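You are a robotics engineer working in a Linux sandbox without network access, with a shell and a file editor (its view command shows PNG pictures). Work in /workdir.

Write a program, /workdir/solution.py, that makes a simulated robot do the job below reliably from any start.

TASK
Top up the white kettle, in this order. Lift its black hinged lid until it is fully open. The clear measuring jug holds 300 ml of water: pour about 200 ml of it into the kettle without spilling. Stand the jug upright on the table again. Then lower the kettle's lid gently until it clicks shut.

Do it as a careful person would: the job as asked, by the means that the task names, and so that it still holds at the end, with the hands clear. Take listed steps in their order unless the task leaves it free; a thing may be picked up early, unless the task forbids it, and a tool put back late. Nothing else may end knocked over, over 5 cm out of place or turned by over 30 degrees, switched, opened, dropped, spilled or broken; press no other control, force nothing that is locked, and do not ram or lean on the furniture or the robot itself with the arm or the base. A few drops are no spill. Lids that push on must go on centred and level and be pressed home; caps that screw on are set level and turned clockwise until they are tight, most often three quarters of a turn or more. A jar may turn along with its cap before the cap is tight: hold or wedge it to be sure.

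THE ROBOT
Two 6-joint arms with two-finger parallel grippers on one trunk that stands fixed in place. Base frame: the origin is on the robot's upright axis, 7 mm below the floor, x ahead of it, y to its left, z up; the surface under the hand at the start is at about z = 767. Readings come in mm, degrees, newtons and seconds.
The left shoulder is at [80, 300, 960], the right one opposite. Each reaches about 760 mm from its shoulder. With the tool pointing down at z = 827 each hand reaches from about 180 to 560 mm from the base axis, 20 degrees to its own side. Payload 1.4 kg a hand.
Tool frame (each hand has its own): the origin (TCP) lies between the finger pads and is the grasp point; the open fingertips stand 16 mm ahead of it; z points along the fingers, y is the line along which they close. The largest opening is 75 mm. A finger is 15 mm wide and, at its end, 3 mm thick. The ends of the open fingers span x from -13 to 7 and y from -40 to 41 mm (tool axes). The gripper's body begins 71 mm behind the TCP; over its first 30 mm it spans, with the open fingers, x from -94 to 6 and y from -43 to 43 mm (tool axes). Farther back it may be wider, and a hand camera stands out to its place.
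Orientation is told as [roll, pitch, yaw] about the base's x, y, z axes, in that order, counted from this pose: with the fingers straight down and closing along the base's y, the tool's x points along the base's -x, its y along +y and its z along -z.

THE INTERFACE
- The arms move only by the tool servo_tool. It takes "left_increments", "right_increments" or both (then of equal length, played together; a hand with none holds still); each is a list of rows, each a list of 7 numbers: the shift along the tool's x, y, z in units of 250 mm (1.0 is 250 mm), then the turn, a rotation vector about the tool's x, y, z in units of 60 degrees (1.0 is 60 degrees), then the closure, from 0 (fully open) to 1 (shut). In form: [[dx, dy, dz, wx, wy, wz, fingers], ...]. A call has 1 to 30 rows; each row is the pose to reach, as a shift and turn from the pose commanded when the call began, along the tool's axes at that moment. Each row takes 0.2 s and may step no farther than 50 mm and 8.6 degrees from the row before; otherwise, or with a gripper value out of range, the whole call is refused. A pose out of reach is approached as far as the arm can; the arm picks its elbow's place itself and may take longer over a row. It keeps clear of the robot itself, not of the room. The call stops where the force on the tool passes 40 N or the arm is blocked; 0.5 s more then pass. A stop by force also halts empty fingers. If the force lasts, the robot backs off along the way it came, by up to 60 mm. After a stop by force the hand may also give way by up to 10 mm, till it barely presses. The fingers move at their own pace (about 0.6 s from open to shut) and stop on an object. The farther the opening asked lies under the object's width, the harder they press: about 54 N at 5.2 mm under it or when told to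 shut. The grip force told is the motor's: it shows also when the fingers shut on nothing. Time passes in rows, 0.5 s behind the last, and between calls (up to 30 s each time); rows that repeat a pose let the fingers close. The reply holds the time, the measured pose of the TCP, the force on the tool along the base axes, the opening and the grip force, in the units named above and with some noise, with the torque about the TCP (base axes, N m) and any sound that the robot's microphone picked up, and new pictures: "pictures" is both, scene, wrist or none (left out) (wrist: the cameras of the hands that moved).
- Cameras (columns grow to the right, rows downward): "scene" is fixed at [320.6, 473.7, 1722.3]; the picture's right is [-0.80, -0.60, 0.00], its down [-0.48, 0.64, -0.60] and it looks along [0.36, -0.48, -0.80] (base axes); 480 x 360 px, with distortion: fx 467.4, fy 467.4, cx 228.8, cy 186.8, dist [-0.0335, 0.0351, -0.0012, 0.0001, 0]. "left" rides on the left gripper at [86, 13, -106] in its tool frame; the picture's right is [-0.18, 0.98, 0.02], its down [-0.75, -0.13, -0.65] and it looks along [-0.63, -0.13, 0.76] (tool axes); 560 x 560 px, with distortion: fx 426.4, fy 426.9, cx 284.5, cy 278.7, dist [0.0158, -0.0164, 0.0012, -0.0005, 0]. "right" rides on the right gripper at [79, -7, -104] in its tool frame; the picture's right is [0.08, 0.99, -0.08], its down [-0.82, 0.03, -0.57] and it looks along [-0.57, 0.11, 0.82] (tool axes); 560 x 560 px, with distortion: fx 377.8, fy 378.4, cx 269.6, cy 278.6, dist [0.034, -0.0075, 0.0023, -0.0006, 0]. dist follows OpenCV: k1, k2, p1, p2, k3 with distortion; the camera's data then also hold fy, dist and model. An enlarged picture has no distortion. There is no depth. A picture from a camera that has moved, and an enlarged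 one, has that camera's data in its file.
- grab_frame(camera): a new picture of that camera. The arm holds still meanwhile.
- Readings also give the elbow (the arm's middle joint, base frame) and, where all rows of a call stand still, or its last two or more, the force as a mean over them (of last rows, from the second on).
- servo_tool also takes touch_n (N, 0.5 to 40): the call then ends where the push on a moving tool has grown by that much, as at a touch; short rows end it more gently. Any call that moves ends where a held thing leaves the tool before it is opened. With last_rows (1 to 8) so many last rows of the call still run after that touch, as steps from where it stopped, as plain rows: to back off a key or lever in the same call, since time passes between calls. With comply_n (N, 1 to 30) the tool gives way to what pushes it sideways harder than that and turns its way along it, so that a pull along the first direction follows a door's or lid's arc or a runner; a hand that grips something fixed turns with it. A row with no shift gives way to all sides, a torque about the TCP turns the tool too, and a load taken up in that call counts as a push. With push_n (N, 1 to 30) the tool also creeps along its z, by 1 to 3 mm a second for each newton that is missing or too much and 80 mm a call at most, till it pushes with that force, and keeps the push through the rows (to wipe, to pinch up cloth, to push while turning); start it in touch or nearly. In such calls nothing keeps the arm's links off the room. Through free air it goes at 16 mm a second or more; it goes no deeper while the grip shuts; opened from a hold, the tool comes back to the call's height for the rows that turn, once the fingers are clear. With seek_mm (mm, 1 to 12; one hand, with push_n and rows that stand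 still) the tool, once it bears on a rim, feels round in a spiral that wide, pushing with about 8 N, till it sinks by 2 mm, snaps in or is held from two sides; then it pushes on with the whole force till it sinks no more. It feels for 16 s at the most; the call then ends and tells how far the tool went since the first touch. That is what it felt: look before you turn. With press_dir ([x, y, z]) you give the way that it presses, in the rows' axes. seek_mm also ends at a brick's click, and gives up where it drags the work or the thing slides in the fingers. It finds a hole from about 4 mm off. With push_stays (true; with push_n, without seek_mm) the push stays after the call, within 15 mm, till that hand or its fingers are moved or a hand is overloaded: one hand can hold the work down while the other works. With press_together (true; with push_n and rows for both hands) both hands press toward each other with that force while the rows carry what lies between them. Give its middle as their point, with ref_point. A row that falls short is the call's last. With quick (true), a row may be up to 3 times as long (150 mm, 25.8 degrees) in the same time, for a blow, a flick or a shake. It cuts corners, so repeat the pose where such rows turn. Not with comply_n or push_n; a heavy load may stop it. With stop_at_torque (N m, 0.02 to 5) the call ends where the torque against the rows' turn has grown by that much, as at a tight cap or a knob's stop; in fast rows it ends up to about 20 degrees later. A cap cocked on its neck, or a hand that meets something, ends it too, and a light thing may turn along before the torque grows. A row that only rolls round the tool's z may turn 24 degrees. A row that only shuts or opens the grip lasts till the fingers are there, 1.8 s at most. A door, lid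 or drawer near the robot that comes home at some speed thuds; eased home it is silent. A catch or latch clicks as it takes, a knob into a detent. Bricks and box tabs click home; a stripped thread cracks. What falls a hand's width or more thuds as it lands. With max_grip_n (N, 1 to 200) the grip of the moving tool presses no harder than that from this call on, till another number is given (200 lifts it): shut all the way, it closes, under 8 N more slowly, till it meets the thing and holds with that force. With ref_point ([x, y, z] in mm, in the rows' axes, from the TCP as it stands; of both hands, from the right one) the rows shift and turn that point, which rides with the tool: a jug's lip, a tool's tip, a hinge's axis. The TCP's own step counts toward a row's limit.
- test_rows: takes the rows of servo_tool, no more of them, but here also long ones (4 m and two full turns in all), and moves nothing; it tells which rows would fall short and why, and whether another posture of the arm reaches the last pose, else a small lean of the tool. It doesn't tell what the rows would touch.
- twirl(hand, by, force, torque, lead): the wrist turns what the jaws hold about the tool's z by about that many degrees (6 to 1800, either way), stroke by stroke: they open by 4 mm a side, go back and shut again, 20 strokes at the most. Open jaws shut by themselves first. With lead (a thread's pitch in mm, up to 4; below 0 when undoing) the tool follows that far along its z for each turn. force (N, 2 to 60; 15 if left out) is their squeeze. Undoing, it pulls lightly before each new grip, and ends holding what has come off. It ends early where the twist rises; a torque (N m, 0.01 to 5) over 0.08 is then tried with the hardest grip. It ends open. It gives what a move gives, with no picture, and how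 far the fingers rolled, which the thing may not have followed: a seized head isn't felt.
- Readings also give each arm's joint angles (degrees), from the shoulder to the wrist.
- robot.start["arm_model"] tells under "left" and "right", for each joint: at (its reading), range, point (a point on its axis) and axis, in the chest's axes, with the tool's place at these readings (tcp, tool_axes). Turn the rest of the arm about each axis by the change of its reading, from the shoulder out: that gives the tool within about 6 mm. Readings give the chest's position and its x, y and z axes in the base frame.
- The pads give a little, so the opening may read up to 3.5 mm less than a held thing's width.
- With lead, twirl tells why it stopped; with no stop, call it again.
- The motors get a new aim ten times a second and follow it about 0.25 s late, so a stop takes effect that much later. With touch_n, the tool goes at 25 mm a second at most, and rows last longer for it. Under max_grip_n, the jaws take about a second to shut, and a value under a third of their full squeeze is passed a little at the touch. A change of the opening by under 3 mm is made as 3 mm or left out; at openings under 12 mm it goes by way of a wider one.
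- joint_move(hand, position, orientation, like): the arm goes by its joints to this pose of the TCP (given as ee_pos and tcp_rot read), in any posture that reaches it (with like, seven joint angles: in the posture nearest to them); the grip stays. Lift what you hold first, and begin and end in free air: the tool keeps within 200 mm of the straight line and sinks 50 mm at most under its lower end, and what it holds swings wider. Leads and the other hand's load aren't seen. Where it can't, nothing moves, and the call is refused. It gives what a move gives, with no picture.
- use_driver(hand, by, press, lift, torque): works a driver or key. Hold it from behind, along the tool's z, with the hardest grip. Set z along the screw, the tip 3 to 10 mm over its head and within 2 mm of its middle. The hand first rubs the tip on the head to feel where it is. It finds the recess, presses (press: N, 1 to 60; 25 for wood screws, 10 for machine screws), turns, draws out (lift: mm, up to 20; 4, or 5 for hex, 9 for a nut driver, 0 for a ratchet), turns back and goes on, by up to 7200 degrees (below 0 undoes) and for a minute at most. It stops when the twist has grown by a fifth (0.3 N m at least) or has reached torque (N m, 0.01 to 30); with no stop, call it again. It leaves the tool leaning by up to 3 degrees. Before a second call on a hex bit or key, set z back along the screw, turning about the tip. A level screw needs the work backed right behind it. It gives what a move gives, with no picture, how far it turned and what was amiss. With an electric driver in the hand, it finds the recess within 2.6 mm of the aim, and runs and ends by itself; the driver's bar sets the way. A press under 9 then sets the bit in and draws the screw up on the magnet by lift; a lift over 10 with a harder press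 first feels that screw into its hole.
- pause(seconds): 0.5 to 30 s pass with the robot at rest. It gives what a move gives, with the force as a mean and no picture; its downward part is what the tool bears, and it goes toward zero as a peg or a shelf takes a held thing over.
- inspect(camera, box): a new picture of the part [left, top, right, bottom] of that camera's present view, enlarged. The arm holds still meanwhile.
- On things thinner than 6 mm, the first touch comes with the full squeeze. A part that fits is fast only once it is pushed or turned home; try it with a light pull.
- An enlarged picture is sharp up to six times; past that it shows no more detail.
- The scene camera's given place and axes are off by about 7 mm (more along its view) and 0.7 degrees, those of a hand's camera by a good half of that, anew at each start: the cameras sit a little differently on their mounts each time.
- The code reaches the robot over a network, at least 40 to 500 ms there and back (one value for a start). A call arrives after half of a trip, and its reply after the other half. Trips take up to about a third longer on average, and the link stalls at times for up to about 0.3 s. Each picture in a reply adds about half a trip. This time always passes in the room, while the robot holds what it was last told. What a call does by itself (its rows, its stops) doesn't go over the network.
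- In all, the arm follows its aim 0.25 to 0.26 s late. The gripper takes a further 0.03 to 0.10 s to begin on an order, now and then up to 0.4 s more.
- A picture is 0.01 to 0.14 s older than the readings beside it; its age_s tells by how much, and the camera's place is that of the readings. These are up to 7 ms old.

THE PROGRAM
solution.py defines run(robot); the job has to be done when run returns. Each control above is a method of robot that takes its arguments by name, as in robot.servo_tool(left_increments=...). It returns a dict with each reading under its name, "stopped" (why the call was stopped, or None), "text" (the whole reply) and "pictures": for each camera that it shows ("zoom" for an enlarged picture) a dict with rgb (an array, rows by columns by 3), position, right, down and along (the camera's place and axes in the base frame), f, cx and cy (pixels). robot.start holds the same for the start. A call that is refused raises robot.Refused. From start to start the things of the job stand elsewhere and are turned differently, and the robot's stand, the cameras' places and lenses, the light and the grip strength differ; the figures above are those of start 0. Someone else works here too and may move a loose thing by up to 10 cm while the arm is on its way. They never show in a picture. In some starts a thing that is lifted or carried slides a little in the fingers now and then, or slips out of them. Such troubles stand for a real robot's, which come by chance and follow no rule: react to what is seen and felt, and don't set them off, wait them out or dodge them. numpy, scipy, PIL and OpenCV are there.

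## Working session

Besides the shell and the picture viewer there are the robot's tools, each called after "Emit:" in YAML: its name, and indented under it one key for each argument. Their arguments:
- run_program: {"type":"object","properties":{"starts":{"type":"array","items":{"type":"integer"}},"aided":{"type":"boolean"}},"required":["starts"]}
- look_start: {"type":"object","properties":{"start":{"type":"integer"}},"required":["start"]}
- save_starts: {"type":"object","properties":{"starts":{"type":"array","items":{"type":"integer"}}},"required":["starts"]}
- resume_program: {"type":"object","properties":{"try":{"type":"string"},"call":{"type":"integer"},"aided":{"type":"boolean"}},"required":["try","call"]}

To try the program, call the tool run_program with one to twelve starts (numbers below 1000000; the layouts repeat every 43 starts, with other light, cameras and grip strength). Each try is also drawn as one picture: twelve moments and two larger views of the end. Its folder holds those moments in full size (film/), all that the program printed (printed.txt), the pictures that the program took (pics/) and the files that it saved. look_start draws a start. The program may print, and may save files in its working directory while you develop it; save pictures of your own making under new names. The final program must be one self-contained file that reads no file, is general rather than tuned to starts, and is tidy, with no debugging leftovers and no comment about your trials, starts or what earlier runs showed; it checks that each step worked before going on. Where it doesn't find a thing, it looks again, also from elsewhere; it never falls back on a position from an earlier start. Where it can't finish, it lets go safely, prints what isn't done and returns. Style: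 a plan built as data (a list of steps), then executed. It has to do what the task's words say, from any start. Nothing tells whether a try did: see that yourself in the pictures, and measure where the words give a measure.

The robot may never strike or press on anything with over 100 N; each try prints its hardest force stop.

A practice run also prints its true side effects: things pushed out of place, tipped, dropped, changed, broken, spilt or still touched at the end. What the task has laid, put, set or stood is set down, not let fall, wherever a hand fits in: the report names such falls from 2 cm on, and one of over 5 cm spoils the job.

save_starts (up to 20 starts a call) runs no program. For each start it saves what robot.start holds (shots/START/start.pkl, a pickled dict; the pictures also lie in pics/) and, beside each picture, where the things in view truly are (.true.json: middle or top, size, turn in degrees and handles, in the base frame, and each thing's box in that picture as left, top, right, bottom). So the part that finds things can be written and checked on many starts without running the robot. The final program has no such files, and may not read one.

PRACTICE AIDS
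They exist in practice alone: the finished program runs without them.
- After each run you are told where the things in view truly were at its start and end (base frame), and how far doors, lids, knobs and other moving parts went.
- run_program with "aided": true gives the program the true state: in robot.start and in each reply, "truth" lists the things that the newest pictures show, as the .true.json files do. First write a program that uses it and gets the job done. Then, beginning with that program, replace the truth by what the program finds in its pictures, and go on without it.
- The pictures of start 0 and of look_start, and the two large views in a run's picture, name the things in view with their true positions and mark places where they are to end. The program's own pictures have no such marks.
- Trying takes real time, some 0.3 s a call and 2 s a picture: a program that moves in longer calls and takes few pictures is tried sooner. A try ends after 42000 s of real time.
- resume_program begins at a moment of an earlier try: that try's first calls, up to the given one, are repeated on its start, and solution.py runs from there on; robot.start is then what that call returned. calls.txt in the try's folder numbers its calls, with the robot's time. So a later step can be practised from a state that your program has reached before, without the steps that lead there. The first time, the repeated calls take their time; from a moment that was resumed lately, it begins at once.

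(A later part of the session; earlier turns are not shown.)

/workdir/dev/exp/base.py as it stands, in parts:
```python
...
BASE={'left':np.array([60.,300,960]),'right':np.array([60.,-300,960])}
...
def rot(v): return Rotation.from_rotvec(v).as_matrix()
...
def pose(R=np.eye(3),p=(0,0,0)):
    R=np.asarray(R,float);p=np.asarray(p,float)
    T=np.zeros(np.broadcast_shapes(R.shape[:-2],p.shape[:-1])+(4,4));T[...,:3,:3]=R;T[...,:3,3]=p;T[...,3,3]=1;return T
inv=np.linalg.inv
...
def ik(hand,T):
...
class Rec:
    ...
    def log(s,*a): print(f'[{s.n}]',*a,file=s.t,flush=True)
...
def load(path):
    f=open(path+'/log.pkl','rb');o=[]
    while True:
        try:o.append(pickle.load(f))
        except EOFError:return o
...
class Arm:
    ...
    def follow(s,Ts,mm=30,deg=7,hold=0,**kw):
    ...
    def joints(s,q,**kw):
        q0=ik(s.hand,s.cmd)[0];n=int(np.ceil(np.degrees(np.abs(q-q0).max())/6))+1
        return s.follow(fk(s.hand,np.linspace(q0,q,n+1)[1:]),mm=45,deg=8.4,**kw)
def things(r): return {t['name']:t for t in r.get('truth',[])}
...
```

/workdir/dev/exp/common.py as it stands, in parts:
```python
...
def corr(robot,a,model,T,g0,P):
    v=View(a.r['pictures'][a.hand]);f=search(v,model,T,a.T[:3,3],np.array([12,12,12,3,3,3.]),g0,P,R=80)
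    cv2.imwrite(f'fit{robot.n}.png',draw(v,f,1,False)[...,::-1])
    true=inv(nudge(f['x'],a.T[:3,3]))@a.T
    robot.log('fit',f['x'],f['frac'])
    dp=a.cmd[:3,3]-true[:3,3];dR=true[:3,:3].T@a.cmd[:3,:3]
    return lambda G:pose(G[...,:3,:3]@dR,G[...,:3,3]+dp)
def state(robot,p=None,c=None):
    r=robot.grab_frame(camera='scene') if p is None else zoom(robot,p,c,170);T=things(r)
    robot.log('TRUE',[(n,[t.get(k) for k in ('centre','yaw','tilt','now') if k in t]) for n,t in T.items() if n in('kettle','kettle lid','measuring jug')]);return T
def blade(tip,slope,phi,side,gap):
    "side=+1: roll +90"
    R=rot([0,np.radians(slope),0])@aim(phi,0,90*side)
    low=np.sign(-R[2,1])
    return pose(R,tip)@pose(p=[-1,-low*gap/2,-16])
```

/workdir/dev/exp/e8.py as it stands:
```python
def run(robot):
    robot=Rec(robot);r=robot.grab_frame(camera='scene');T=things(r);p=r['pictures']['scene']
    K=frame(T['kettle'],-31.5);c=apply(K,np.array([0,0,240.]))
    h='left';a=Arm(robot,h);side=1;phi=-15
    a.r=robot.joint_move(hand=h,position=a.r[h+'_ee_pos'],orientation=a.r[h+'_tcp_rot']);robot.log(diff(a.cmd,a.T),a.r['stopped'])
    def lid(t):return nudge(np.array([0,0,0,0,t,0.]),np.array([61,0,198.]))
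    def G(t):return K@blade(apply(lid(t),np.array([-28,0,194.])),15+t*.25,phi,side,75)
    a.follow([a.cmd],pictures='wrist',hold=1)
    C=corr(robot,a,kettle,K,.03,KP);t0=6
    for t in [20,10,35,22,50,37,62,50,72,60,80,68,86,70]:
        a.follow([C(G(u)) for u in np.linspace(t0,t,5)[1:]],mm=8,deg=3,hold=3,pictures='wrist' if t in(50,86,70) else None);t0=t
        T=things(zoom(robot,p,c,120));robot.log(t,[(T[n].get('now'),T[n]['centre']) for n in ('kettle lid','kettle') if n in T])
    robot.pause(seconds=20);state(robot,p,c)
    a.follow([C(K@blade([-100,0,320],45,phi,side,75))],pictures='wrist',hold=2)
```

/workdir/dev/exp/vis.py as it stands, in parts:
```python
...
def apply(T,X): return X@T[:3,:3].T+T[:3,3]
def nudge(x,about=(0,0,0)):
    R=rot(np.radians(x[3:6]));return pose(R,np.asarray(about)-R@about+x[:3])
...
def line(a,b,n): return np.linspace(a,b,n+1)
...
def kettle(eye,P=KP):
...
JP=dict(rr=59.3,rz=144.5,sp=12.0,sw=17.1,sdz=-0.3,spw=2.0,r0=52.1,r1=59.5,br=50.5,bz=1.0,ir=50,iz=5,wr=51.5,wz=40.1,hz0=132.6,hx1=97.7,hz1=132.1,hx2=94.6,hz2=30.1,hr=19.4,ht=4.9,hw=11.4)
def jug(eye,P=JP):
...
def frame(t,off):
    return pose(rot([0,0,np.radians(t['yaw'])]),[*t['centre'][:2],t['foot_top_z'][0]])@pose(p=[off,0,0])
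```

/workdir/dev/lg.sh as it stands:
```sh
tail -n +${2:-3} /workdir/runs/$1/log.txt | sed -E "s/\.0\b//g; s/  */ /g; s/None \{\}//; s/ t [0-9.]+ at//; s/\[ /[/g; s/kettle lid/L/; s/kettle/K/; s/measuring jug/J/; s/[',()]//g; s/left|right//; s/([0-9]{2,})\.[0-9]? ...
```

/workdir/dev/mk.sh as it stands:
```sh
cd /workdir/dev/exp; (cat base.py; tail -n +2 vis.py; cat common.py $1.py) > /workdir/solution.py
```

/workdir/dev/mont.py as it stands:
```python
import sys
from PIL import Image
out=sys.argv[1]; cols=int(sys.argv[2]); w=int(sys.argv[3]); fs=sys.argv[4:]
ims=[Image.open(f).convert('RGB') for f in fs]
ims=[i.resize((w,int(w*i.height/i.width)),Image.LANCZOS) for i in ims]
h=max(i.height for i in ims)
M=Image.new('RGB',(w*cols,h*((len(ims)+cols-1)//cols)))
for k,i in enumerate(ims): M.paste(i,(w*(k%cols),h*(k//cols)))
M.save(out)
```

```bash
cd /workdir; sh dev/lg.sh 015_start31 1; python dev/mont.py dev/a.png 3 450 $(ls runs/015_start31/pics/*left.png | tail -4) $(ls runs/015_start31/pics/*zoom.png | tail -1)
```

```text
[2] [0.1 0.3 1.1 -0. -0.1 0. ] None
[3]  [527 155 1010] lag [0.2 0.2 1. -0. -0.1 0. ] F [-0.7 0.7 1.2] gap 75 0 
[3] fit [-5.2 -4.3 4. -2. 0.3 0.5] 0.2664080277263942
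[4]  [532 156 1026] lag [-1.6 -0.8 -10 0.8 1.2 -0.2] F [-0.3 0.8 -2.7] gap 75 0.1 
[5] 20 [14 [571 164 982] None [597 167 867]]
[6]  [528 157 1022] lag [-0.4 0.5 0.5 -0.3 0.3 -0.2] F [0.6 0.2 1.5] gap 75 0.1 
[7] 10 [12 [571 164 980] None [597 167 867]]
[8]  [543 159 1051] lag [-3. -0. -6.7 0.9 0.7 0.1] F [-3 0.3 -2] gap 75 0.1 
[9] 35 [27 [576 164 994] None [597 167 867]]
[10]  [535 157 1033] lag [-0.5 -0.7 -6.6 0.1 1.6 -0.3] F [1.3 -1.2 -0.3] gap 75 0.1 
[11] 22 [16 [572 164 984] None [597 167 867]]
[12]  [561 161 1075] lag [-2.8 -0.5 -0.6 0.2 -0.1 -0. ] F [-4.9 2.6 -2.2] gap 75 0 
[13] 50 [44 [586 166 1008] None [597 167 867]]
[14]  [548 158 1061] lag [0.3 -1.2 0.8 0. 0.4 -0. ] F [1.7 -1.2 2.1] gap 75 0 
[15] 37 [33 [579 165 1000] None [597 167 867]]
[16]  [577 163 1088] lag [-3.3 -0.4 1.8 0.2 -0.5 -0.3] F [-5.2 0.9 -1.7] gap 75 0 
[17] 62 [55 [594 167 1016] None [597 167 867]]
[18]  [564 160 1080 ] lag [0.7 -0.9 4. -0.5 -0.5 -0.2] F [3.3 -1.2 3.2] gap 74 0.1 
[19] 50 [47 [588 166 1011] None [597 167 867]]
[20]  [593 165 1097] lag [-2.7 -0.5 4.2 0.2 -0.6 -0.3] F [-5.2 1.3 -3] gap 75 0 
[21] 72 [65 [603 168 1021] None [597 167 867]]
[22]  [580 162 1091] lag [2.9 -1.4 6.5 -0.3 -0.9 -0.2] F [3.9 -2.3 2.9] gap 74 0.1 
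[23] 60 [58 [597 167 1017] None [597 167 867]]
[24]  [607 166 1102] lag [-1.8 -1.3 5.9 0. -1.3 -0.2] F [-5.5 0.4 -1.6] gap 75 0.1 
[25] 80 [73 [611 169 1023] None [597 167 867]]
[26]  [592 163 1098 ] lag [2.8 -1.8 7. -0.5 -1.1 -0.1] F [4.4 -1.3 3.4] gap 74 0 
[27] 68 [65 [604 168 1021] None [597 167 867]]
[28]  [618 168 1105] lag [-0.9 -0.7 7.3 -0.2 -1.3 -0.1] F [-5.1 1.7 -3] gap 75 0.2 
[29] 86 [79 [617 170 1025] None [597 167 867]]
[30]  [596 164 1099] lag [2.7 -0.9 7.2 -0.7 -1.4 -0.3] F [3.8 -1.4 3.1] gap 74 0 
[31] 70 [67 [605 169 1021] None [597 167 867]]
[33] TRUE [L [[605 169 1021] 67] J [[603 -32 841] -168 0] K [[597 167 867] 8 0]]
[34]  [477 149 1122] lag [1.3 0.5 -7.2 0.5 0.5 -0.4] F [0.7 1.5 -2.2] gap 75 0 
```

View /workdir/dev/a.png

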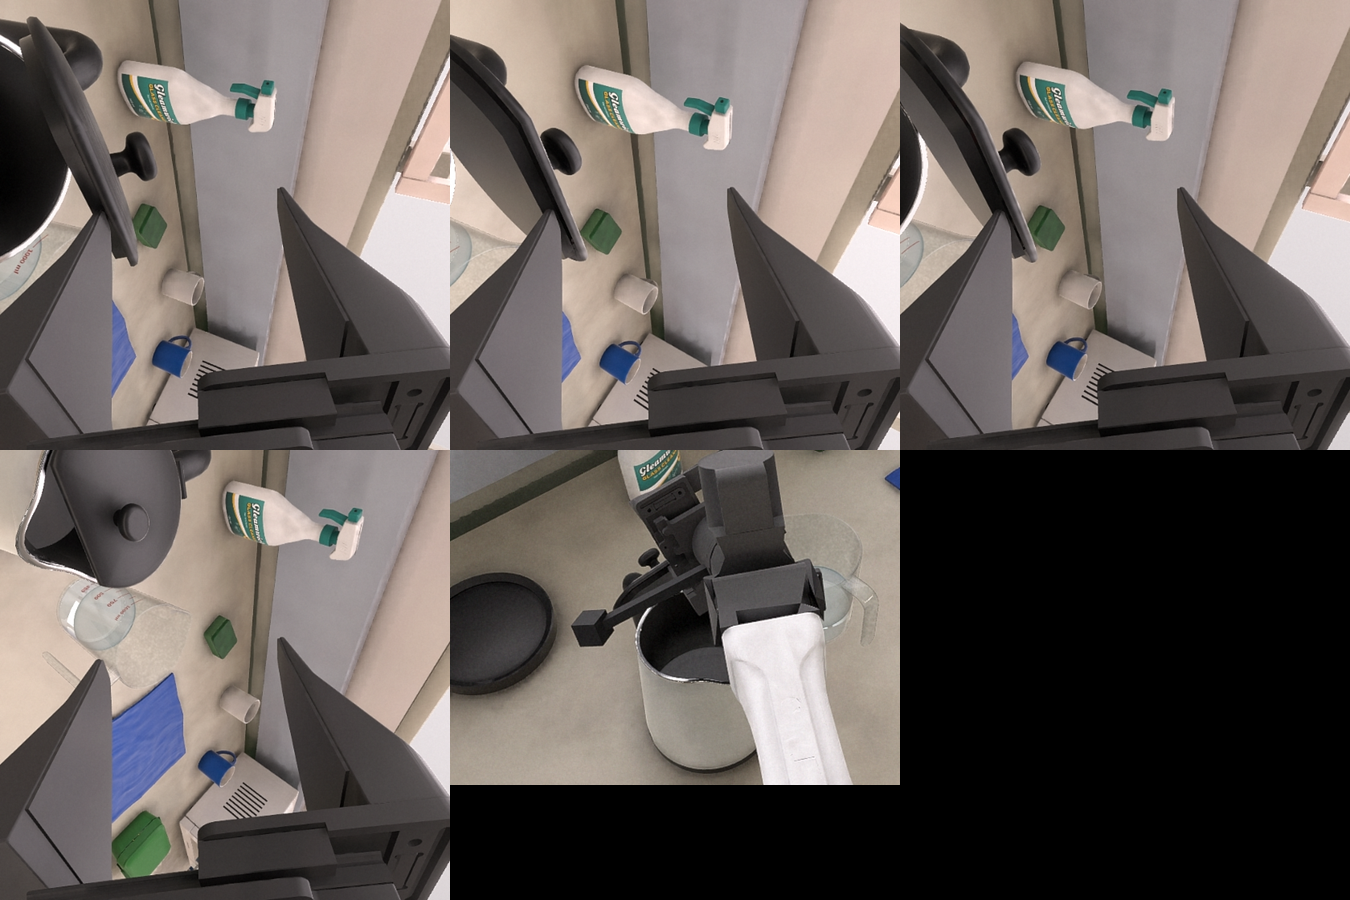

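```bash
cd /workdir; sed -i 's/for t in \[20,10.*\]:/for t in [40,80,87,80,88,80,90,80,93,80,100,70]:/; s/if t in(50,86,70)/if t in(100,70)/' dev/exp/e8.py; cat >> dev/exp/e8.py <<'EOF'
    state(robot,p,c)
    # pull back with the upper finger
    def H(t,gap=26):return K@blade(apply(lid(t),np.array([-22,0,190.])),15+t*.35,phi,side,gap)
    a.grip=1-26/75;a.follow([C(pose(p=[0,0,45])@H(85))]);a.follow([C(H(85))],mm=8,hold=2,pictures='wrist');t0=85
    for t in [80,75,70,65,60,55,40]:
        a.follow([C(H(u)) for u in np.linspace(t0,t,4)[1:]],mm=8,deg=3,hold=2,pictures='wrist');t0=t
        T=things(a.r);robot.log(t,[(T[n].get('now'),T[n]['centre']) for n in ('kettle lid','kettle') if n in T])
EOF
sh dev/mk.sh e8
```

```text
(no output)
```

Emit:
resume_program:
  try: "runs/014_start31"
  call: 15
  aided: true

```text
start 31: the program ran to its end; ended at 99 s after 40 calls; force stops 0; side effects: kettle lid is still touched; picture: runs/016_start31/film.png
truly, at the start (base frame, mm): kettle lid middle [565.0, 164.0, 968.0], turned to -0.0 degrees (shut 0.0, open 82.0); measuring jug middle [603.0, -32.0, 841.0], turned -168.0 degrees; kettle middle [593.0, 167.0, 867.0], turned 7.0 degrees; tea table top top [714.0, -462.0, 769.0], turned 3.0 degrees; microfibre cloth middle [612.0, -429.0, 772.0], its own corners [[438.0, -269.0, 773.0], [455.0, -592.0, 774.0], [777.0, -582.0, 772.0], [761.0, -259.0, 772.0]], 100% lying open
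truly, at the end (base frame, mm): kettle lid middle [587.0, 164.0, 997.0], turned to 30.0 degrees (shut 0.0, open 82.0); measuring jug middle [603.0, -32.0, 841.0], turned -168.0 degrees; kettle middle [607.0, 167.0, 867.0], turned 10.0 degrees; tea table top top [714.0, -462.0, 769.0], turned 3.0 degrees; kettle switch middle [647.0, 76.0, 791.0], turned to 0.0 degrees (shut 0.0, open 14.0); spray bottle trigger middle [938.0, 70.0, 980.0], turned to -0.0 degrees (shut 0.0, open 20.0); kettle base middle [840.0, 349.0, 780.0], turned -136.0 degrees
truly, parts that move: kettle lid turns from 0 (shut) to 82 (open) degrees: -0 at the start, -0 to 82 on the way, 30 at the end; kettle switch turns from 0 (shut) to 14 (open) degrees: 0 at the start, 0 to 0 on the way, 0 at the end; spray bottle trigger turns from 0 (shut) to 20 (open) degrees: -0 at the start, -0 to -0 on the way, -0 at the end
```

```bash
cd /workdir; sh dev/lg.sh 016_start31 1 | cut -c1-110; python dev/mont.py dev/a.png 4 350 $(ls runs/016_start31/pics/*left.png | tail -11) $(ls runs/016_start31/pics/*zoom.png | tail -1)
```

```text
[2] [0. 0.2 1.1 -0. -0.1 0.1] None
[3]  [527 155 1010] lag [0.1 0.2 1. -0. -0.1 0.1] F [-0.8 0.8 1.2] gap 75 0 
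[3] fit [1.4 -3. -0.2 0.5 -0.8 -0.5] 0.2968486262883405
[4]  [555 161 1057] lag [-3.1 0. -3. 0.2 0.1 -0. ] F [-3.5 2.1 -1.6] gap 75 0.1 
[5] 40 [37 [581 165 1003] None [597 167 867]]
[6]  [614 169 1095] lag [-1.7 0.1 3.2 0.2 -0.7 -0. ] F [-5.2 1.4 -2.1] gap 75 0.1 
[7] 80 [81 [619 171 1025] None [597 167 867]]
[8]  [620 168 1091] lag [-7.5 -2.6 -2.6 0.5 1.2 -0.2] F [-8.9 1.7 -3.5] gap 75 0 
[9] 87 [82 [619 171 1025] None [597 167 867]]
[10]  [618 168 1084 ] lag [1.9 -1. -8.5 0.1 1.2 -0.1] F [6.6 -1.8 1.9] gap 75 0.1 
[11] 80 [82 [619 171 1025] None [597 167 867]]
[12]  [621 168 1090] lag [-8.5 -2.9 -3.1 0.2 1.6 -0.4] F [-9.6 1.6 -4.4] gap 75 0.1 
[13] 88 [82 [619 171 1025] None [597 167 867]]
[14]  [618 168 1085] lag [1.7 -0.6 -7.1 -0.1 1.3 0. ] F [6.1 -2.3 2.3] gap 75 0.1 
[15] 80 [82 [619 171 1025] None [598 167 867]]
[16]  [623 168 1090] lag [-9.7 -3. -3.7 0.4 1.7 -0.2] F [-8.7 1.3 -3.2] gap 75 0.1 
[17] 90 [82 [620 170 1025] None [598 167 867]]
[18]  [618 169 1085] lag [1.7 -0.2 -6.7 0. 1. 0.2] F [6.7 -2 2.4] gap 75 0 
[19] 80 [82 [619 171 1025] None [598 167 867]]
[20]  [628 168 1090] lag [-10 -4.4 -3.2 0.2 1.8 -0.6] F [-8.4 0.2 -2.1] gap 75 0 
[21] 93 [82 [624 170 1025] None [600 167 868]]
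[22]  [617 170 1085] lag [1.3 0.9 -7. 0. 1.2 0.1] F [6.1 -1.6 2.9] gap 75 0 
[23] 80 [82 [620 171 1025] None [598 167 867]]
[24]  [640 170 1089] lag [-9.9 -4.2 -3.1 0.2 1.9 -0.7] F [-9 2 -3.7] gap 75 0 
[25] 100 [82 [635 171 1026] None [608 167 868]]
[26]  [601 167 1081] lag [1.3 0.5 -6.6 0.1 1.1 0.3] F [6.5 -1.5 2.1] gap 75 0.1 
[27] 70 [82 [628 171 1025] None [607 167 867]]
[29] TRUE [L [[628 171 1025] 82] J [[603 -32 841] -168 0] K [[607 167 867] 10 0]]
[30]  [485 150 1117 ] lag [2.6 -0.4 -8.4 0.4 0.6 -0.2] F [1.9 0.1 -1.9] gap 75 0 
[31] TRUE [L [[628 171 1025] 82] J [[603 -32 841] -168 0] K [[607 167 867] 10 0]]
[32]  [607 168 1116] lag [-2.5 -0.1 3.7 -0.4 -0.5 0.1] F [-9.1 2.6 -7.2] gap 26 0 
[33]  [612 167 1065] lag [2.3 -1.1 -2.6 -0.3 0.1 0.1] F [8.6 -2.2 4] gap 26 0.4 
[34]  [605 167 1063 ] lag [2.7 -0.3 -3.4 -0.3 0.5 0.1] F [6.5 -2 3.1] gap 26 0.1 
[34] 80 [76 [623 170 1024] None [607 167 867]]
[35]  [596 167 1056] lag [1.1 0.8 -7.5 0.1 1.2 0.1] F [4 -1.7 1.2] gap 26 0.1 
[35] 75 [65 [613 169 1021] None [607 167 867]]
[36]  [588 166 1053] lag [1.1 0.7 -7.7 0.1 1.3 0.1] F [5.8 -1.7 1.8] gap 26 0.4 
[36] 70 [60 [608 168 1018] None [607 167 867]]
[37]  [582 164 1049] lag [1.3 0.2 -7.6 -0.2 1.3 0.1] F [4.7 -0.7 0.7] gap 26 0.5 
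[37] 65 [55 [604 167 1015] None [607 167 867]]
[38]  [575 164 1046] lag [1.7 0.7 -7.3 -0.1 1.5 0.1] F [4.6 -2 0.2] gap 26 0.1 
[38] 60 [50 [600 166 1012] None [607 167 867]]
[39]  [569 163 1042 ] lag [1.2 1.1 -6.8 0.3 1.3 -0.1] F [4.9 -1.2 1.4] gap 26 0.4 
[39] 55 [45 [596 166 1009] None [607 167 867]]
[40]  [552 160 1024] lag [0.8 -0.1 -7.8 0.1 1.2 -0.1] F [7.1 -2.2 1.3] gap 26 0.7 
[40] 40 [30 [587 164 997] None [607 167 867]]
```

View /workdir/dev/a.png

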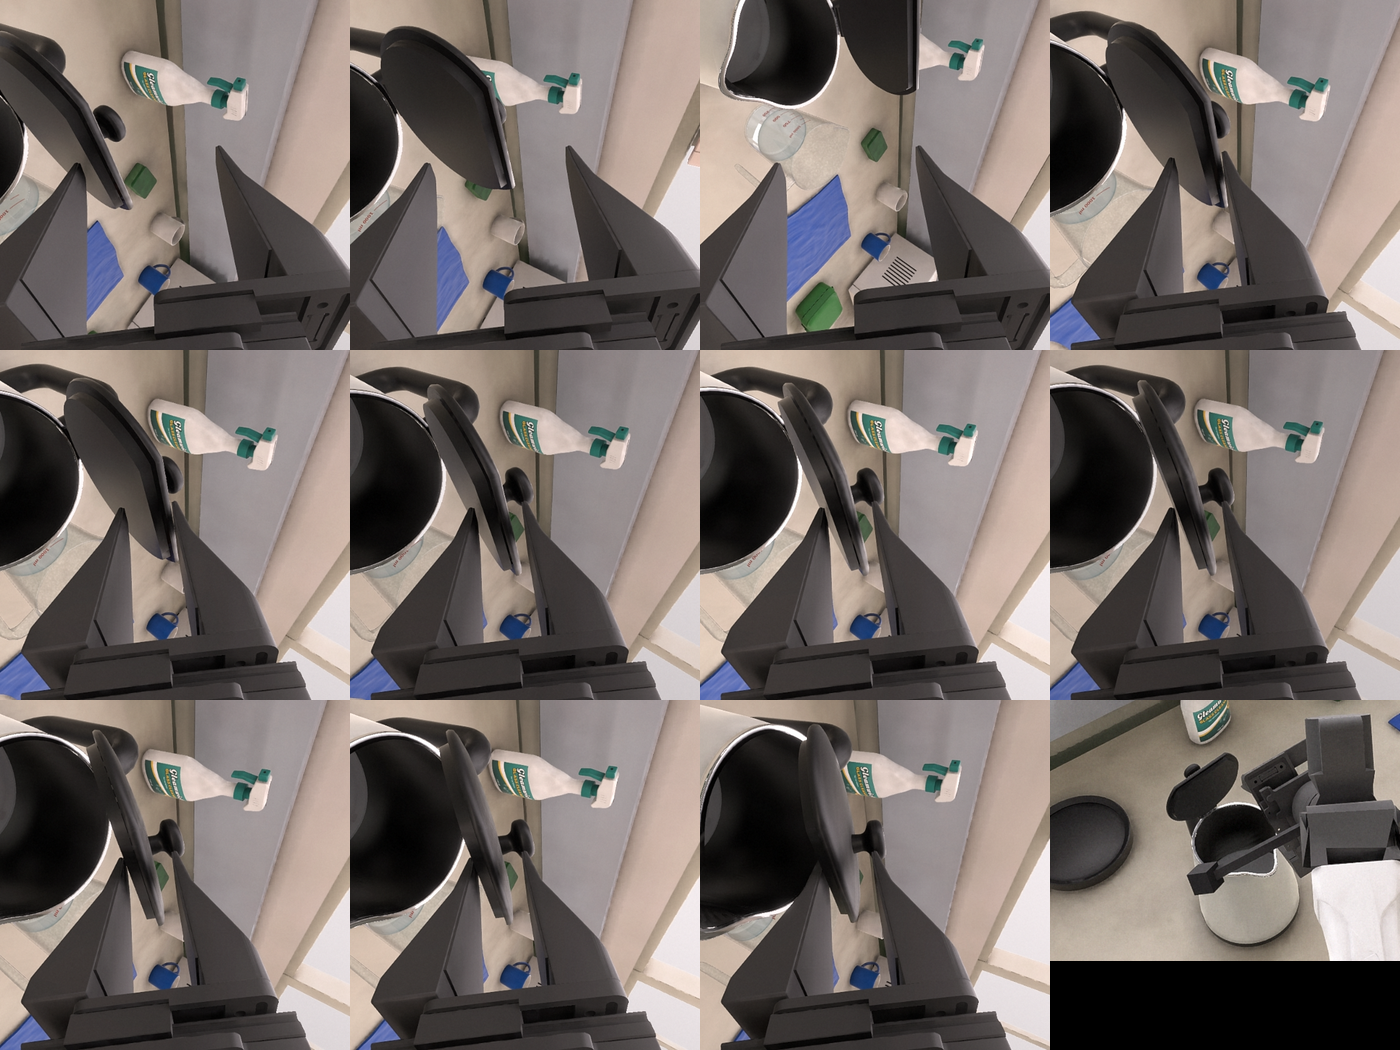

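```bash
cd /workdir/dev/exp; cat > lay.py <<'EOF'
from vis import *
import json,glob
def truth(s):
    T={}
    for f in glob.glob(f'/workdir/shots/{s}/**/*.true.json',recursive=True):
        d=json.load(open(f));d=d['things'] if isinstance(d,dict) and 'things' in d else d
        for t in d:T[t['name']]=t
    return T
EOF
cat > cov.py <<'EOF'
from lay import *
exec(open('common.py').read())
def lid(t):return nudge(np.array([0,0,0,0,t,0.]),np.array([61,0,198.]))
def sets(pm):
    S=[]
    for side in(1,-1):
        ph=[-side*p for p in range(-5,pm+1,10)]
        pry=np.array([[blade([x,0,z],s,p,side,75) for x,z,s in[(-55,215,50),(-40,182,50),(-42,195,15)]] for p in ph])
        top=np.array([[blade(apply(lid(t),np.array([-25,0,190.]))+[0,0,dz],s,-side*p,side,26) for t,dz in[(90,0),(85,25)]] for p in range(-15,76,15) for s in (35,45,55,70,85)])
        S.append((pry,top))
    return S
for pm in (35,55,65):
  S=sets(pm);out=[]
  for s in range(43):
    K=frame(truth(s)['kettle'],-31.5)
    for turn in sorted(range(-180,180,10),key=abs):
        K2=K@pose(rot([0,0,np.radians(turn)]))
        m=[min(ik(h,K2@a)[1].min(1).max(),ik(h,K2@b)[1].min(1).max()) for h in BASE for a,b in S]
        if max(m)>5:break
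    if turn:out.append((s,turn))
  print(pm,len(out),out)
for s in range(43):
    T=truth(s);T.update({} if s>16 else {k:v for k,v in truth(s+43).items() if k not in T});K=frame(T['kettle'],-31.5)[:2,3];J=frame(T['measuring jug'],-15)[:2,3]
    if 'spray bottle' in T:
        c=np.array(T['spray bottle']['centre'][:2]);print(s,(c-K).astype(int),(c-J).astype(int),T.get('tea table top',{}).get('yaw'),end=' | ')
EOF
python cov.py
```

```text
35 14 [(1, 20), (5, 10), (6, -70), (7, 90), (9, -60), (15, -40), (16, -50), (17, -10), (24, -80), (28, 30), (34, 90), (35, 80), (37, -30), (41, 70)]
55 10 [(1, 10), (6, -20), (7, 60), (9, -20), (16, -10), (24, -40), (28, 10), (34, 60), (35, 50), (41, 50)]
65 7 [(6, -10), (7, 50), (24, -30), (28, 10), (34, 50), (35, 30), (41, 40)]
3 [ 204 -374] [ 319 -204] None | 8 [ 312 -285] [238  79] -6.0 | 10 [ 280 -163] [207 125] -6.0 | 11 [  94 -445] [251 -83] None | 12 [  73 -370] [ 156 -185] None | 16 [ -37 -450] [ 183 -256] None | 20 [ 288 -224] [209  11] -2.0 | 23 [ -53 -469] [ 187 -264] None | 25 [ 366 -241] [196 -18] -1.0 | 29 [ 383 -219] [194  57] 1.0 | 32 [ 176 -446] [ 204 -141] -50.0 | 40 [  87 -468] [ 273 -251] None | 
```

```bash
cd /workdir/dev/exp; cat >> common.py <<'EOF'
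def Rx(a):return rot(np.radians(np.asarray(a,float))[...,None]*[1,0,0])
def Ry(a):return rot(np.radians(np.asarray(a,float))[...,None]*[0,1,0])
def Rz(a):return rot(np.radians(np.asarray(a,float))[...,None]*[0,0,1])
def pinch(az,lean,flip,depth=34):
    R=Rx(lean)@Rz(90*flip)@np.diag([-1.,1,-1])
    P=np.vstack([line((7,0,-60),(7,0,16),30),line((-5,0,16),(-55,0,-35),30)])@R.T
    z=P[:,2].min();y=P[P[:,2]<z+depth,1]
    return pose(Rz(az))@pose(Ry(3),[57,0,145])@pose(R,[0,-(y.min()+y.max())/2,-depth-z])
def tipped(lip,beta,tilt):
    return pose(Rz(beta+180)@Ry(-np.asarray(tilt)),lip)@pose(p=[71,0,-144])
EOF
cat > e9.py <<'EOF'
def plan(K,J):
    best=[]
    for az in (-110,-90,-70,-50,50,70,90,110):
      for lean in range(-75,76,15):
        for flip in(1,-1):
          g=pinch(az,lean,flip);m0=ik('right',np.array([J@g,pose(p=[0,0,70])@J@g]))[1].min()
          if m0<3:continue
          for beta in range(-30,100,10):
            lip=apply(K,np.array([-15,0,235.]));m=min(m0,ik('right',tipped(lip,beta,np.arange(0,81,10))@g)[1].min())
            best.append((round(m,1),az,lean,flip,beta))
    return sorted(best)[::-1]
def run(robot):
    robot=Rec(robot);r=robot.grab_frame(camera='scene');T=things(r);p=r['pictures']['scene']
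    robot.start=robot.pause(seconds=.5)
    K=frame(T['kettle'],-31.5);J=frame(T['measuring jug'],-15);arms={h:Arm(robot,h) for h in BASE}
    for h,a in arms.items():a.r=robot.joint_move(hand=h,position=a.r[h+'_ee_pos'],orientation=a.r[h+'_tcp_rot'])
    arms['left'].joints(np.radians([10,-40,115,45,-30,0]),pictures='wrist')
    _,az,lean,flip,beta=plan(K,J)[0];robot.log(az,lean,flip,beta);g=pinch(az,lean,flip);a=arms['right'];a.grip=.45
    a.joints(ik('right',pose(p=[0,0,110])@J@g)[0]);a.follow([pose(p=[0,0,65])@J@g],hold=2,pictures='wrist');C=corr(robot,a,jug,J,.01,JP)
    a.follow([C(J@g)],mm=10,hold=2,pictures='wrist');a.grip=1;a.follow([a.cmd],hold=4,pictures='wrist');state(robot,p,J[:3,3]+[0,0,100])
    a.follow([C(pose(p=[0,0,90])@J@g)],mm=10,hold=3,pictures='wrist');state(robot,p,J[:3,3]+[0,0,150])
    lip=apply(K,np.array([-15,0,265.]));d=Rz(beta)[:,0]
    P=lambda t:C(tipped(lip-d*max(0,55-t)*1.3,beta,t)@g)
    a.follow([P(0)],mm=12,deg=3);t0=0
    for t in (45,55,60,64,68,72,40):
        a.follow([P(u) for u in np.linspace(t0,t,6)[1:]],deg=3,hold=15,pictures='wrist');t0=t;state(robot,p,lip-d*40);robot.grab_frame(camera='left')
    a.follow([P(20),P(0),C(pose(p=[0,0,90])@J@g)],mm=12,deg=3);a.follow([C(J@g)],mm=5,hold=2);a.grip=.45;a.follow([a.cmd],hold=4);a.follow([pose(p=[0,0,70])@a.cmd],pictures='wrist');state(robot,p,J[:3,3]+[0,0,100])
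EOF
cat > t.py <<'EOF'
from lay import *
exec(open('common.py').read());exec(open('e9.py').read())
T=truth(31);print(plan(frame(T['kettle'],-31.5),frame(T['measuring jug'],-15))[:20])
EOF
python t.py; cd ..; sh mk.sh e9; tail -12 ../runs/016_start31/calls.txt | cut -c1-100
```

```text
[(np.float64(-50.6), 110, 75, 1, -30), (np.float64(-58.8), 110, 75, 1, -20), (np.float64(-63.2), 110, 60, 1, -30), (np.float64(-68.6), 110, 75, 1, -10), (np.float64(-75.8), -50, -75, -1, -30), (np.float64(-76.3), -110, -75, -1, 90), (np.float64(-77.1), 110, 60, 1, -20), (np.float64(-79.9), 110, 75, 1, 0), (np.float64(-81.8), -50, -75, -1, -20), (np.float64(-87.5), 90, 75, 1, -30), (np.float64(-88.3), -110, -75, -1, 80), (np.float64(-89.1), -50, -75, -1, -10), (np.float64(-92.0), 110, 60, 1, -10), (np.float64(-92.1), 110, 75, 1, 10), (np.float64(-92.8), 90, 75, 1, -20), (np.float64(-94.8), 50, 75, 1, 90), (np.float64(-95.1), 90, 60, 1, -30), (np.float64(-95.6), -50, -60, -1, -30), (np.float64(-97.5), -50, -75, -1, 0), (np.float64(-98.8), 90, 75, 1, -10)]
44 80.5 s inspect
45 82.6 s servo_tool
46 82.8 s inspect
47 84.4 s servo_tool
48 86.6 s servo_tool
49 88.4 s servo_tool
50 90.0 s servo_tool
51 91.7 s servo_tool
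52 93.4 s servo_tool
53 95.1 s servo_tool
54 96.8 s servo_tool
55 98.4 s servo_tool
```

```bash
cd /workdir/dev/src; cat > 00_head.py <<'EOF'
"""Top up the kettle: lift its lid, pour 200 ml from the jug, put the jug back, shut the lid.

Lengths are in mm. Angles are in degrees, except joint angles, which are in radians.
A pose is a 4 x 4 matrix; most functions also take stacks of them.
"""
from collections import namedtuple
from itertools import product

import cv2
import numpy as np
from numpy.linalg import inv, norm
from scipy.spatial.transform import Rotation
EOF
cat > 10_geometry.py <<'EOF'
# ---------------------------------------------------------------- geometry

UP = np.array([0., 0., 1.])


def turn(vector):
    """Rotation matrix of a rotation vector."""
    vector = np.asarray(vector, float)
    matrices = Rotation.from_rotvec(vector.reshape(-1, 3), degrees=True).as_matrix()
    return matrices.reshape(vector.shape + (3,))


def turn_vector(matrix):
    return Rotation.from_matrix(matrix.reshape(-1, 3, 3)).as_rotvec(degrees=True).reshape(matrix.shape[:-1])


def pose(rotation=np.eye(3), place=(0, 0, 0)):
    rotation, place = np.asarray(rotation, float), np.asarray(place, float)
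    result = np.zeros(np.broadcast_shapes(rotation.shape[:-2], place.shape[:-1]) + (4, 4))
    result[..., :3, :3], result[..., :3, 3], result[..., 3, 3] = rotation, place, 1
    return result


def shift(x=0, y=0, z=0):
    return pose(place=np.stack(np.broadcast_arrays(x, y, z), -1))


def about(axis, angle):
    return pose(turn(np.asarray(angle, float)[..., None] * np.eye(3)["xyz".index(axis)]))


def nudge(six):
    """Pose made of a shift and a rotation vector."""
    return pose(turn(six[..., 3:]), six[..., :3])


def six_of(frame):
    return np.concatenate([frame[..., :3, 3], turn_vector(frame[..., :3, :3])], -1)


def apply(frame, points):
    points = np.asarray(points, float)
    place = frame[..., :3, 3] if points.ndim == 1 else frame[..., None, :3, 3]
    return points @ np.swapaxes(frame[..., :3, :3], -1, -2) + place


def unit(vector):
    return vector / (norm(vector, axis=-1, keepdims=True) + 1e-12)


def wrap(angle):
    return (angle + 180) % 360 - 180


def bearing(vector):
    return np.degrees(np.arctan2(vector[..., 1], vector[..., 0]))


def tilt_of(frame):
    return np.degrees(np.arccos(np.clip(frame[..., 2, 2], -1, 1)))


def between(start, end, mm, degrees):
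    """Poses on the straight way from start (left out) to end, no farther apart than given."""
    spin = turn_vector(end[:3, :3] @ start[:3, :3].T)
    way = end[:3, 3] - start[:3, 3]
    count = int(max(norm(way) / mm, norm(spin) / degrees)) + 1
    part = np.arange(1, count + 1)[:, None] / count
    return pose(turn(spin * part) @ start[:3, :3], start[:3, 3] + way * part)


def grid(*axes):
    """Every combination of the given values, as one flat array for each axis."""
    return [values.ravel() for values in np.meshgrid(*axes, indexing="ij")]
EOF
cat > 20_kinematics.py <<'EOF'
# ---------------------------------------------------------------- the arms' geometry

SIDE = {"left": 1, "right": -1}
SHOULDER = {hand: np.array([60., 300 * side, 960]) for hand, side in SIDE.items()}
LOWEST = np.radians([-140, -88, 2, -88, -88, -118])
HIGHEST = np.radians([140, 118, 175, 88, 88, 118])
FULL_GAP = 75
FORWARD = pose([[0, 0, 1], [0, 1, 0], [-1, 0, 0]])  # fingers along x, closing along y, camera below

# Balls (x, y, z, radius) in the tool frame that cover the gripper and its camera.
GRIPPER_BALLS = np.array([(x, y, -77, 19) for x in (-78, -44, -10) for y in (-42, 0, 42)]
                         + [(-44, 0, -108, 33), (-44, 0, -138, 33), (10, 0, -120, 12), (45, 0, -120, 12),
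                            (88, 0, -118, 24)], float)
# The same for one finger behind its tip, with y counted outward from its pad.
FINGER_BALLS = np.array([(0, 5, -18, 7), (-30, 5, -20, 7), (-3, 10, -45, 11), (-28, 10, -45, 11),
                         (-55, 8, -45, 10), (-85, 6, -56, 9)], float)


def chain(hand, joints):
    """Tool pose, the joints' middles from the shoulder outward, and the axis of the fifth joint."""
    q = [np.asarray(joints, float)[..., i, None] for i in range(6)]
    out = np.cos(q[0]) * [1, 0, 0] + np.sin(q[0]) * [0, 1, 0]

    def leaning(angle):
        return np.sin(angle) * out + np.cos(angle) * UP

    shoulder = SHOULDER[hand] + 20 * out
    elbow = shoulder + 264 * leaning(q[1])
    wrist = elbow + 245 * leaning(q[1] + q[2]) + 60 * leaning(q[1] + q[2] - np.pi / 2)
    bend = q[1] + q[2] + q[3]
    knuckle = wrist + 74 * leaning(bend)
    z = np.cos(q[4]) * leaning(bend) + np.sin(q[4]) * np.cross(UP, out)
    axis = leaning(bend + np.pi / 2)
    x = np.cos(q[5]) * axis + np.sin(q[5]) * np.cross(z, axis)
    tool = pose(np.stack([x, np.cross(z, x), z], -1), knuckle + 166.3 * z + 44 * x)
    return tool, (shoulder, elbow, wrist, knuckle), axis


def forward(hand, joints):
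    return chain(hand, joints)[0]


def inverse(hand, tool):
    """Joint angles for a tool pose, and the degrees left to the nearest limit (below 0: out of reach)."""
    x, z = tool[..., :3, 0], tool[..., :3, 2]
    knuckle = tool[..., :3, 3] - 166.3 * z - 44 * x - SHOULDER[hand]
    q1 = np.arctan2(knuckle[..., 1], knuckle[..., 0])
    c, s = np.cos(q1), np.sin(q1)
    bend = (np.arctan2(z[..., 0] * c + z[..., 1] * s, z[..., 2]) + 0.5) % (2 * np.pi) - 0.5
    q5 = np.arcsin(np.clip(z[..., 1] * c - z[..., 0] * s, -1, 1))
    axis = np.stack([np.cos(bend) * c, np.cos(bend) * s, -np.sin(bend)], -1)
    q6 = np.arctan2((np.cross(z, axis) * x).sum(-1), (axis * x).sum(-1))
    out = np.hypot(knuckle[..., 0], knuckle[..., 1]) - 20 - 74 * np.sin(bend)
    high = knuckle[..., 2] - 74 * np.cos(bend)
    forearm = np.hypot(245, 60)
    cosine = (out ** 2 + high ** 2 - 264 ** 2 - forearm ** 2) / (2 * 264 * forearm)
    fold = np.arccos(np.clip(cosine, -1, 1))
    q2 = np.arctan2(out, high) - np.arctan2(forearm * np.sin(fold), 264 + forearm * np.cos(fold))
    q3 = fold + np.arctan2(60, 245)
    joints = np.stack([q1, q2, q3, bend - q2 - q3, q5, q6], -1)
    spare = np.minimum(joints - LOWEST, HIGHEST - joints).min(-1)
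    return joints, np.degrees(np.minimum(spare, np.where(cosine < 1, fold / 2, 1 - cosine)))


def arm_balls(hand, joints, gap):
    """Middles and radii of balls that cover an arm, all but its fingertips."""
    tool, (shoulder, elbow, wrist, knuckle), axis = chain(hand, joints)
    finger = FINGER_BALLS + [0, gap / 2, 0, 0]
    local = np.vstack([GRIPPER_BALLS, finger, finger * [1, -1, 1, 1]])
    links = [knuckle, knuckle - 55 * axis, wrist - 30 * axis, (shoulder + elbow) / 2]
    links += [wrist + (elbow - wrist) * part for part in (0, 0.2, 0.45, 0.7, 1)]
    middles = np.concatenate([apply(tool, local[:, :3]), np.stack(links, -2)], -2)
    return middles, np.r_[local[:, 3], [40] * len(links)]
EOF
cat > 30_things.py <<'EOF'
# ---------------------------------------------------------------- the kettle and the jug
# Each has its frame on the table under its axis, with x toward its handle.

LID_OPEN = 82
KNOB = np.array([-13., 0, 219])
LIP = np.array([-71., 0, 144])

JUG_BALLS = np.array([(r * np.cos(a), r * np.sin(a), z, 8) for a in np.radians(np.arange(0, 360, 30))
                      for r, z in ((45, 8), (47, 50), (49, 95), (52, 138))]
                     + [(-66, 0, 140, 5), (-53, 0, 117, 6), (86, 0, 125, 14), (90, 0, 85, 14), (89, 0, 40, 14)])


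def lid_pose(angle):
    return shift(61, 0, 198) @ about("y", angle) @ shift(-61, 0, -198)


def from_rod(points, start, end, radius):
    start, way = np.array(start), np.subtract(end, start)
    part = np.clip((points - start) @ way / (way @ way), 0, 1)
    return norm(points - start - part[..., None] * way, axis=-1) - radius


def from_drum(points, radius, bottom, top):
    side = np.hypot(points[..., 0], points[..., 1]) - radius
    end = np.maximum(bottom - points[..., 2], points[..., 2] - top)
    return np.hypot(np.maximum(side, 0), np.maximum(end, 0)) + np.minimum(np.maximum(side, end), 0)


def from_kettle(points, lid):
    """Distance of points in its frame from the kettle."""
    on_lid = apply(inv(lid_pose(lid)), points)
    return np.minimum.reduce([
        from_drum(points, np.clip(81.5 - 0.11 * points[..., 2], 60, 80), 0, 195),
        from_rod(points, (-56, 0, 160), (-70, 0, 189), 8),
        from_rod(points, (60, 0, 177), (115, 0, 178), 12),
        from_rod(points, (120, 0, 172), (128, 0, 50), 12),
        from_rod(points, (124, 0, 46), (75, 0, 33), 12),
        from_rod(points, (40, -69, 18), (58, -100, 18), 20),
        np.maximum(from_drum(on_lid, 60, 189, 202), -43 - on_lid[..., 0]),
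        norm(on_lid - KNOB, axis=-1) - 12])


def from_jug(points):
    """Distance of points in its frame from the jug."""
    return np.minimum.reduce([
        from_drum(points, 60, 0, 145),
        from_rod(points, (-64, 0, 138), (88, 0, 127), 10),
        from_rod(points, (92, 0, 122), (90, 0, 36), 12)])


def from_trunk(points):
    return np.minimum(from_rod(points, (0, 0, 0), (0, 0, 960), 75), from_rod(points, (0, -300, 900), (0, 300, 900), 60))
EOF
cat > ../load.py <<'EOF'
import glob,json,pickle,sys,time
for _f in sorted(glob.glob('/workdir/dev/src/*.py')): exec(compile(open(_f).read(),_f,'exec'))
np.set_printoptions(precision=1,suppress=True,linewidth=170)
def truth(s):
    T={}
    for f in glob.glob(f'/workdir/shots/{s}/**/*.true.json',recursive=True):
        d=json.load(open(f));d=d['things'] if isinstance(d,dict) and 'things' in d else d
        for t in d:T[t['name']]=t
    return T
def tframe(t,off): return shift(*t['centre'][:2],t['foot_top_z'][0])@about('z',t['yaw'])@shift(off)
def layout(s):
    T=truth(s);return tframe(T['kettle'],-31.5),tframe(T['measuring jug'],-15)
def shot(s): return pickle.load(open(f'/workdir/shots/{s}/start.pkl','rb'))
def load(path):
    f=open(path+'/log.pkl','rb');o=[]
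    while True:
        try:o.append(pickle.load(f))
        except (EOFError,pickle.UnpicklingError):return o
def sheet(ims,cols,path='/workdir/dev/a.png'):
    ims=list(ims)+[ims[0]*0]*(-len(ims)%cols);cv2.imwrite(path,np.vstack([np.hstack(ims[i:i+cols]) for i in range(0,len(ims),cols)])[...,::-1])
EOF
cd ..; cat > t1.py <<'EOF'
from load import *
def pinch(az,lean,flip,depth=32):
    R=about('x',lean)@about('z',90*flip)@about('y',180)
    P=apply(R,np.vstack([np.linspace((7,0,-60),(7,0,16),30),np.linspace((-5,0,16),(-55,0,-35),30)]))
    z=P[:,2].min();depth=min(depth,P[12,2]-z) if P[12,2]>z+12 else 12;y=P[P[:,2]<z+depth,1]
    return about('z',az)@shift(57,0,145)@about('y',3)@shift(0,-(y.min()+y.max())/2,-depth-z)@R
GP=[(a,l*f,f) for a in (-130,-115,-100,-85,-70,-55,-40,40,55,70,85,100,115,130) for l in range(-30,66,15) for f in (1,-1)]
G=np.array([pinch(*g) for g in GP])
print([ (g,G[i][:3,0].round(1)) for i,g in enumerate(GP[:14])][-2:])
def tipped(K,beta,tilt):
    d=np.interp(tilt,[0,30,50],[115,75,12]);z=np.interp(tilt,[0,30,50,70],[185,222,236,225])
    c=apply(K,[-18,0,0]);return shift(*c)@about('z',beta+180)@shift(d,0,z)@about('y',-tilt)@shift(*-LIP)
tl=np.array([0,15,30,40,50,65,78]);B=np.arange(-180,180,10)
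for s in range(43):
    K,J=layout(s);o=[]
    for h in SIDE:
        P=tipped(K,B[:,None],tl);cj=(from_kettle(apply(inv(K)@P,JUG_BALLS[:,:3]),82)-JUG_BALLS[:,3]).min((1,2))
        q,m=inverse(h,P[None]@G[:,None,None]);m=m.min(-1);m[:,cj<6]=-1;ok=m>5
        c,r=arm_balls(h,q[ok],3);cl=(np.minimum(from_kettle(apply(inv(K),c),82),from_trunk(c))-r).min((1,2));m[ok]=np.where(cl>12,m[ok],-1)
        Y=np.arange(-180,180,15);JJ=J@about('z',Y)
        mg=np.minimum(inverse(h,JJ[:,None]@G)[1],inverse(h,shift(z=55)@JJ[:,None]@G)[1])
        tot=np.minimum(mg,m.max(1)).max(1);good=Y[tot>5]
        i=np.minimum(mg[12],m.max(1)).argmax()
        o.append((h[0],int((m.max(1)>5).sum()),len(good),(int(tot[12]),GP[i],int(B[m[i].argmax()])) if tot[12]>5 else 'turn %s'%(good[abs(good).argmin()] if len(good) else None)))
    print(s,int(bearing(K[:3,0])),int((cj>6).sum()),*o)
EOF
python t1.py
```

```text
[((-130, 60, 1), array([-0.4,  0.4, -0.9])), ((-130, -60, -1), array([ 0.4, -0.3, -0.9]))]
0 -31 15 ('l', 2, 0, 'turn None') ('r', 0, 0, 'turn None')
1 -129 15 ('l', 3, 5, 'turn -75') ('r', 0, 0, 'turn None')
2 -23 15 ('l', 2, 4, (10, (-130, -60, -1), 50)) ('r', 2, 10, 'turn -30')
3 -57 15 ('l', 4, 13, 'turn -30') ('r', 0, 0, 'turn None')
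4 -82 15 ('l', 10, 13, (29, (-40, -60, -1), -90)) ('r', 0, 0, 'turn None')
5 -105 16 ('l', 2, 9, (17, (-40, -60, -1), -80)) ('r', 0, 0, 'turn None')
6 139 15 ('l', 0, 0, 'turn None') ('r', 0, 0, 'turn None')
7 -177 15 ('l', 0, 0, 'turn None') ('r', 0, 0, 'turn None')
8 97 15 ('l', 1, 0, 'turn None') ('r', 3, 14, 'turn -60')
9 130 15 ('l', 0, 0, 'turn None') ('r', 0, 0, 'turn None')
10 95 16 ('l', 1, 0, 'turn None') ('r', 5, 16, 'turn -45')
11 35 16 ('l', 1, 0, 'turn None') ('r', 14, 18, (23, (-40, -60, -1), -40))
12 -51 15 ('l', 9, 12, 'turn 45') ('r', 0, 0, 'turn None')
13 -80 15 ('l', 2, 0, 'turn None') ('r', 0, 0, 'turn None')
14 -104 15 ('l', 7, 11, 'turn 15') ('r', 0, 0, 'turn None')
15 119 15 ('l', 0, 0, 'turn None') ('r', 0, 0, 'turn None')
16 142 15 ('l', 0, 0, 'turn None') ('r', 0, 0, 'turn None')
17 101 15 ('l', 1, 0, 'turn None') ('r', 0, 0, 'turn None')
18 111 15 ('l', 1, 3, 'turn -15') ('r', 0, 0, 'turn None')
19 15 16 ('l', 18, 0, 'turn None') ('r', 6, 13, (29, (130, 60, 1), -40))
20 96 15 ('l', 1, 6, 'turn 45') ('r', 3, 13, 'turn -75')
21 -78 15 ('l', 14, 0, 'turn None') ('r', 0, 0, 'turn None')
22 56 15 ('l', 2, 4, 'turn 105') ('r', 3, 15, 'turn -15')
23 62 15 ('l', 0, 0, 'turn None') ('r', 4, 20, (27, (-130, -60, -1), 100))
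24 160 15 ('l', 0, 0, 'turn None') ('r', 0, 0, 'turn None')
25 17 15 ('l', 9, 0, 'turn None') ('r', 8, 10, (32, (130, 60, 1), -40))
26 -106 15 ('l', 1, 4, 'turn -45') ('r', 0, 0, 'turn None')
27 -3 15 ('l', 8, 2, 'turn 60') ('r', 3, 13, (16, (130, 60, 1), -50))
28 -133 15 ('l', 3, 7, (26, (-40, -60, -1), -80)) ('r', 0, 0, 'turn None')
29 -38 15 ('l', 14, 8, 'turn 60') ('r', 0, 0, 'turn None')
30 88 15 ('l', 1, 0, 'turn None') ('r', 3, 15, 'turn 30')
31 7 15 ('l', 9, 8, (23, (-130, -60, -1), 60)) ('r', 1, 6, 'turn -60')
32 -24 15 ('l', 4, 5, 'turn 60') ('r', 1, 10, (12, (40, -60, -1), -60))
33 1 15 ('l', 11, 14, (16, (-130, -60, -1), 60)) ('r', 2, 11, 'turn -75')
34 -174 15 ('l', 0, 0, 'turn None') ('r', 0, 0, 'turn None')
35 -149 15 ('l', 0, 0, 'turn None') ('r', 0, 0, 'turn None')
36 89 15 ('l', 0, 0, 'turn None') ('r', 3, 15, (9, (-130, -60, -1), 130))
37 115 16 ('l', 1, 0, 'turn None') ('r', 0, 0, 'turn None')
38 -18 15 ('l', 11, 0, 'turn None') ('r', 0, 0, 'turn None')
39 -3 15 ('l', 1, 0, 'turn None') ('r', 0, 0, 'turn None')
40 -15 15 ('l', 8, 17, (23, (130, 60, 1), -90)) ('r', 3, 18, (13, (40, -45, -1), -50))
41 -178 15 ('l', 0, 0, 'turn None') ('r', 0, 0, 'turn None')
42 65 16 ('l', 5, 13, (26, (40, 60, 1), 70)) ('r', 1, 8, 'turn 75')
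```

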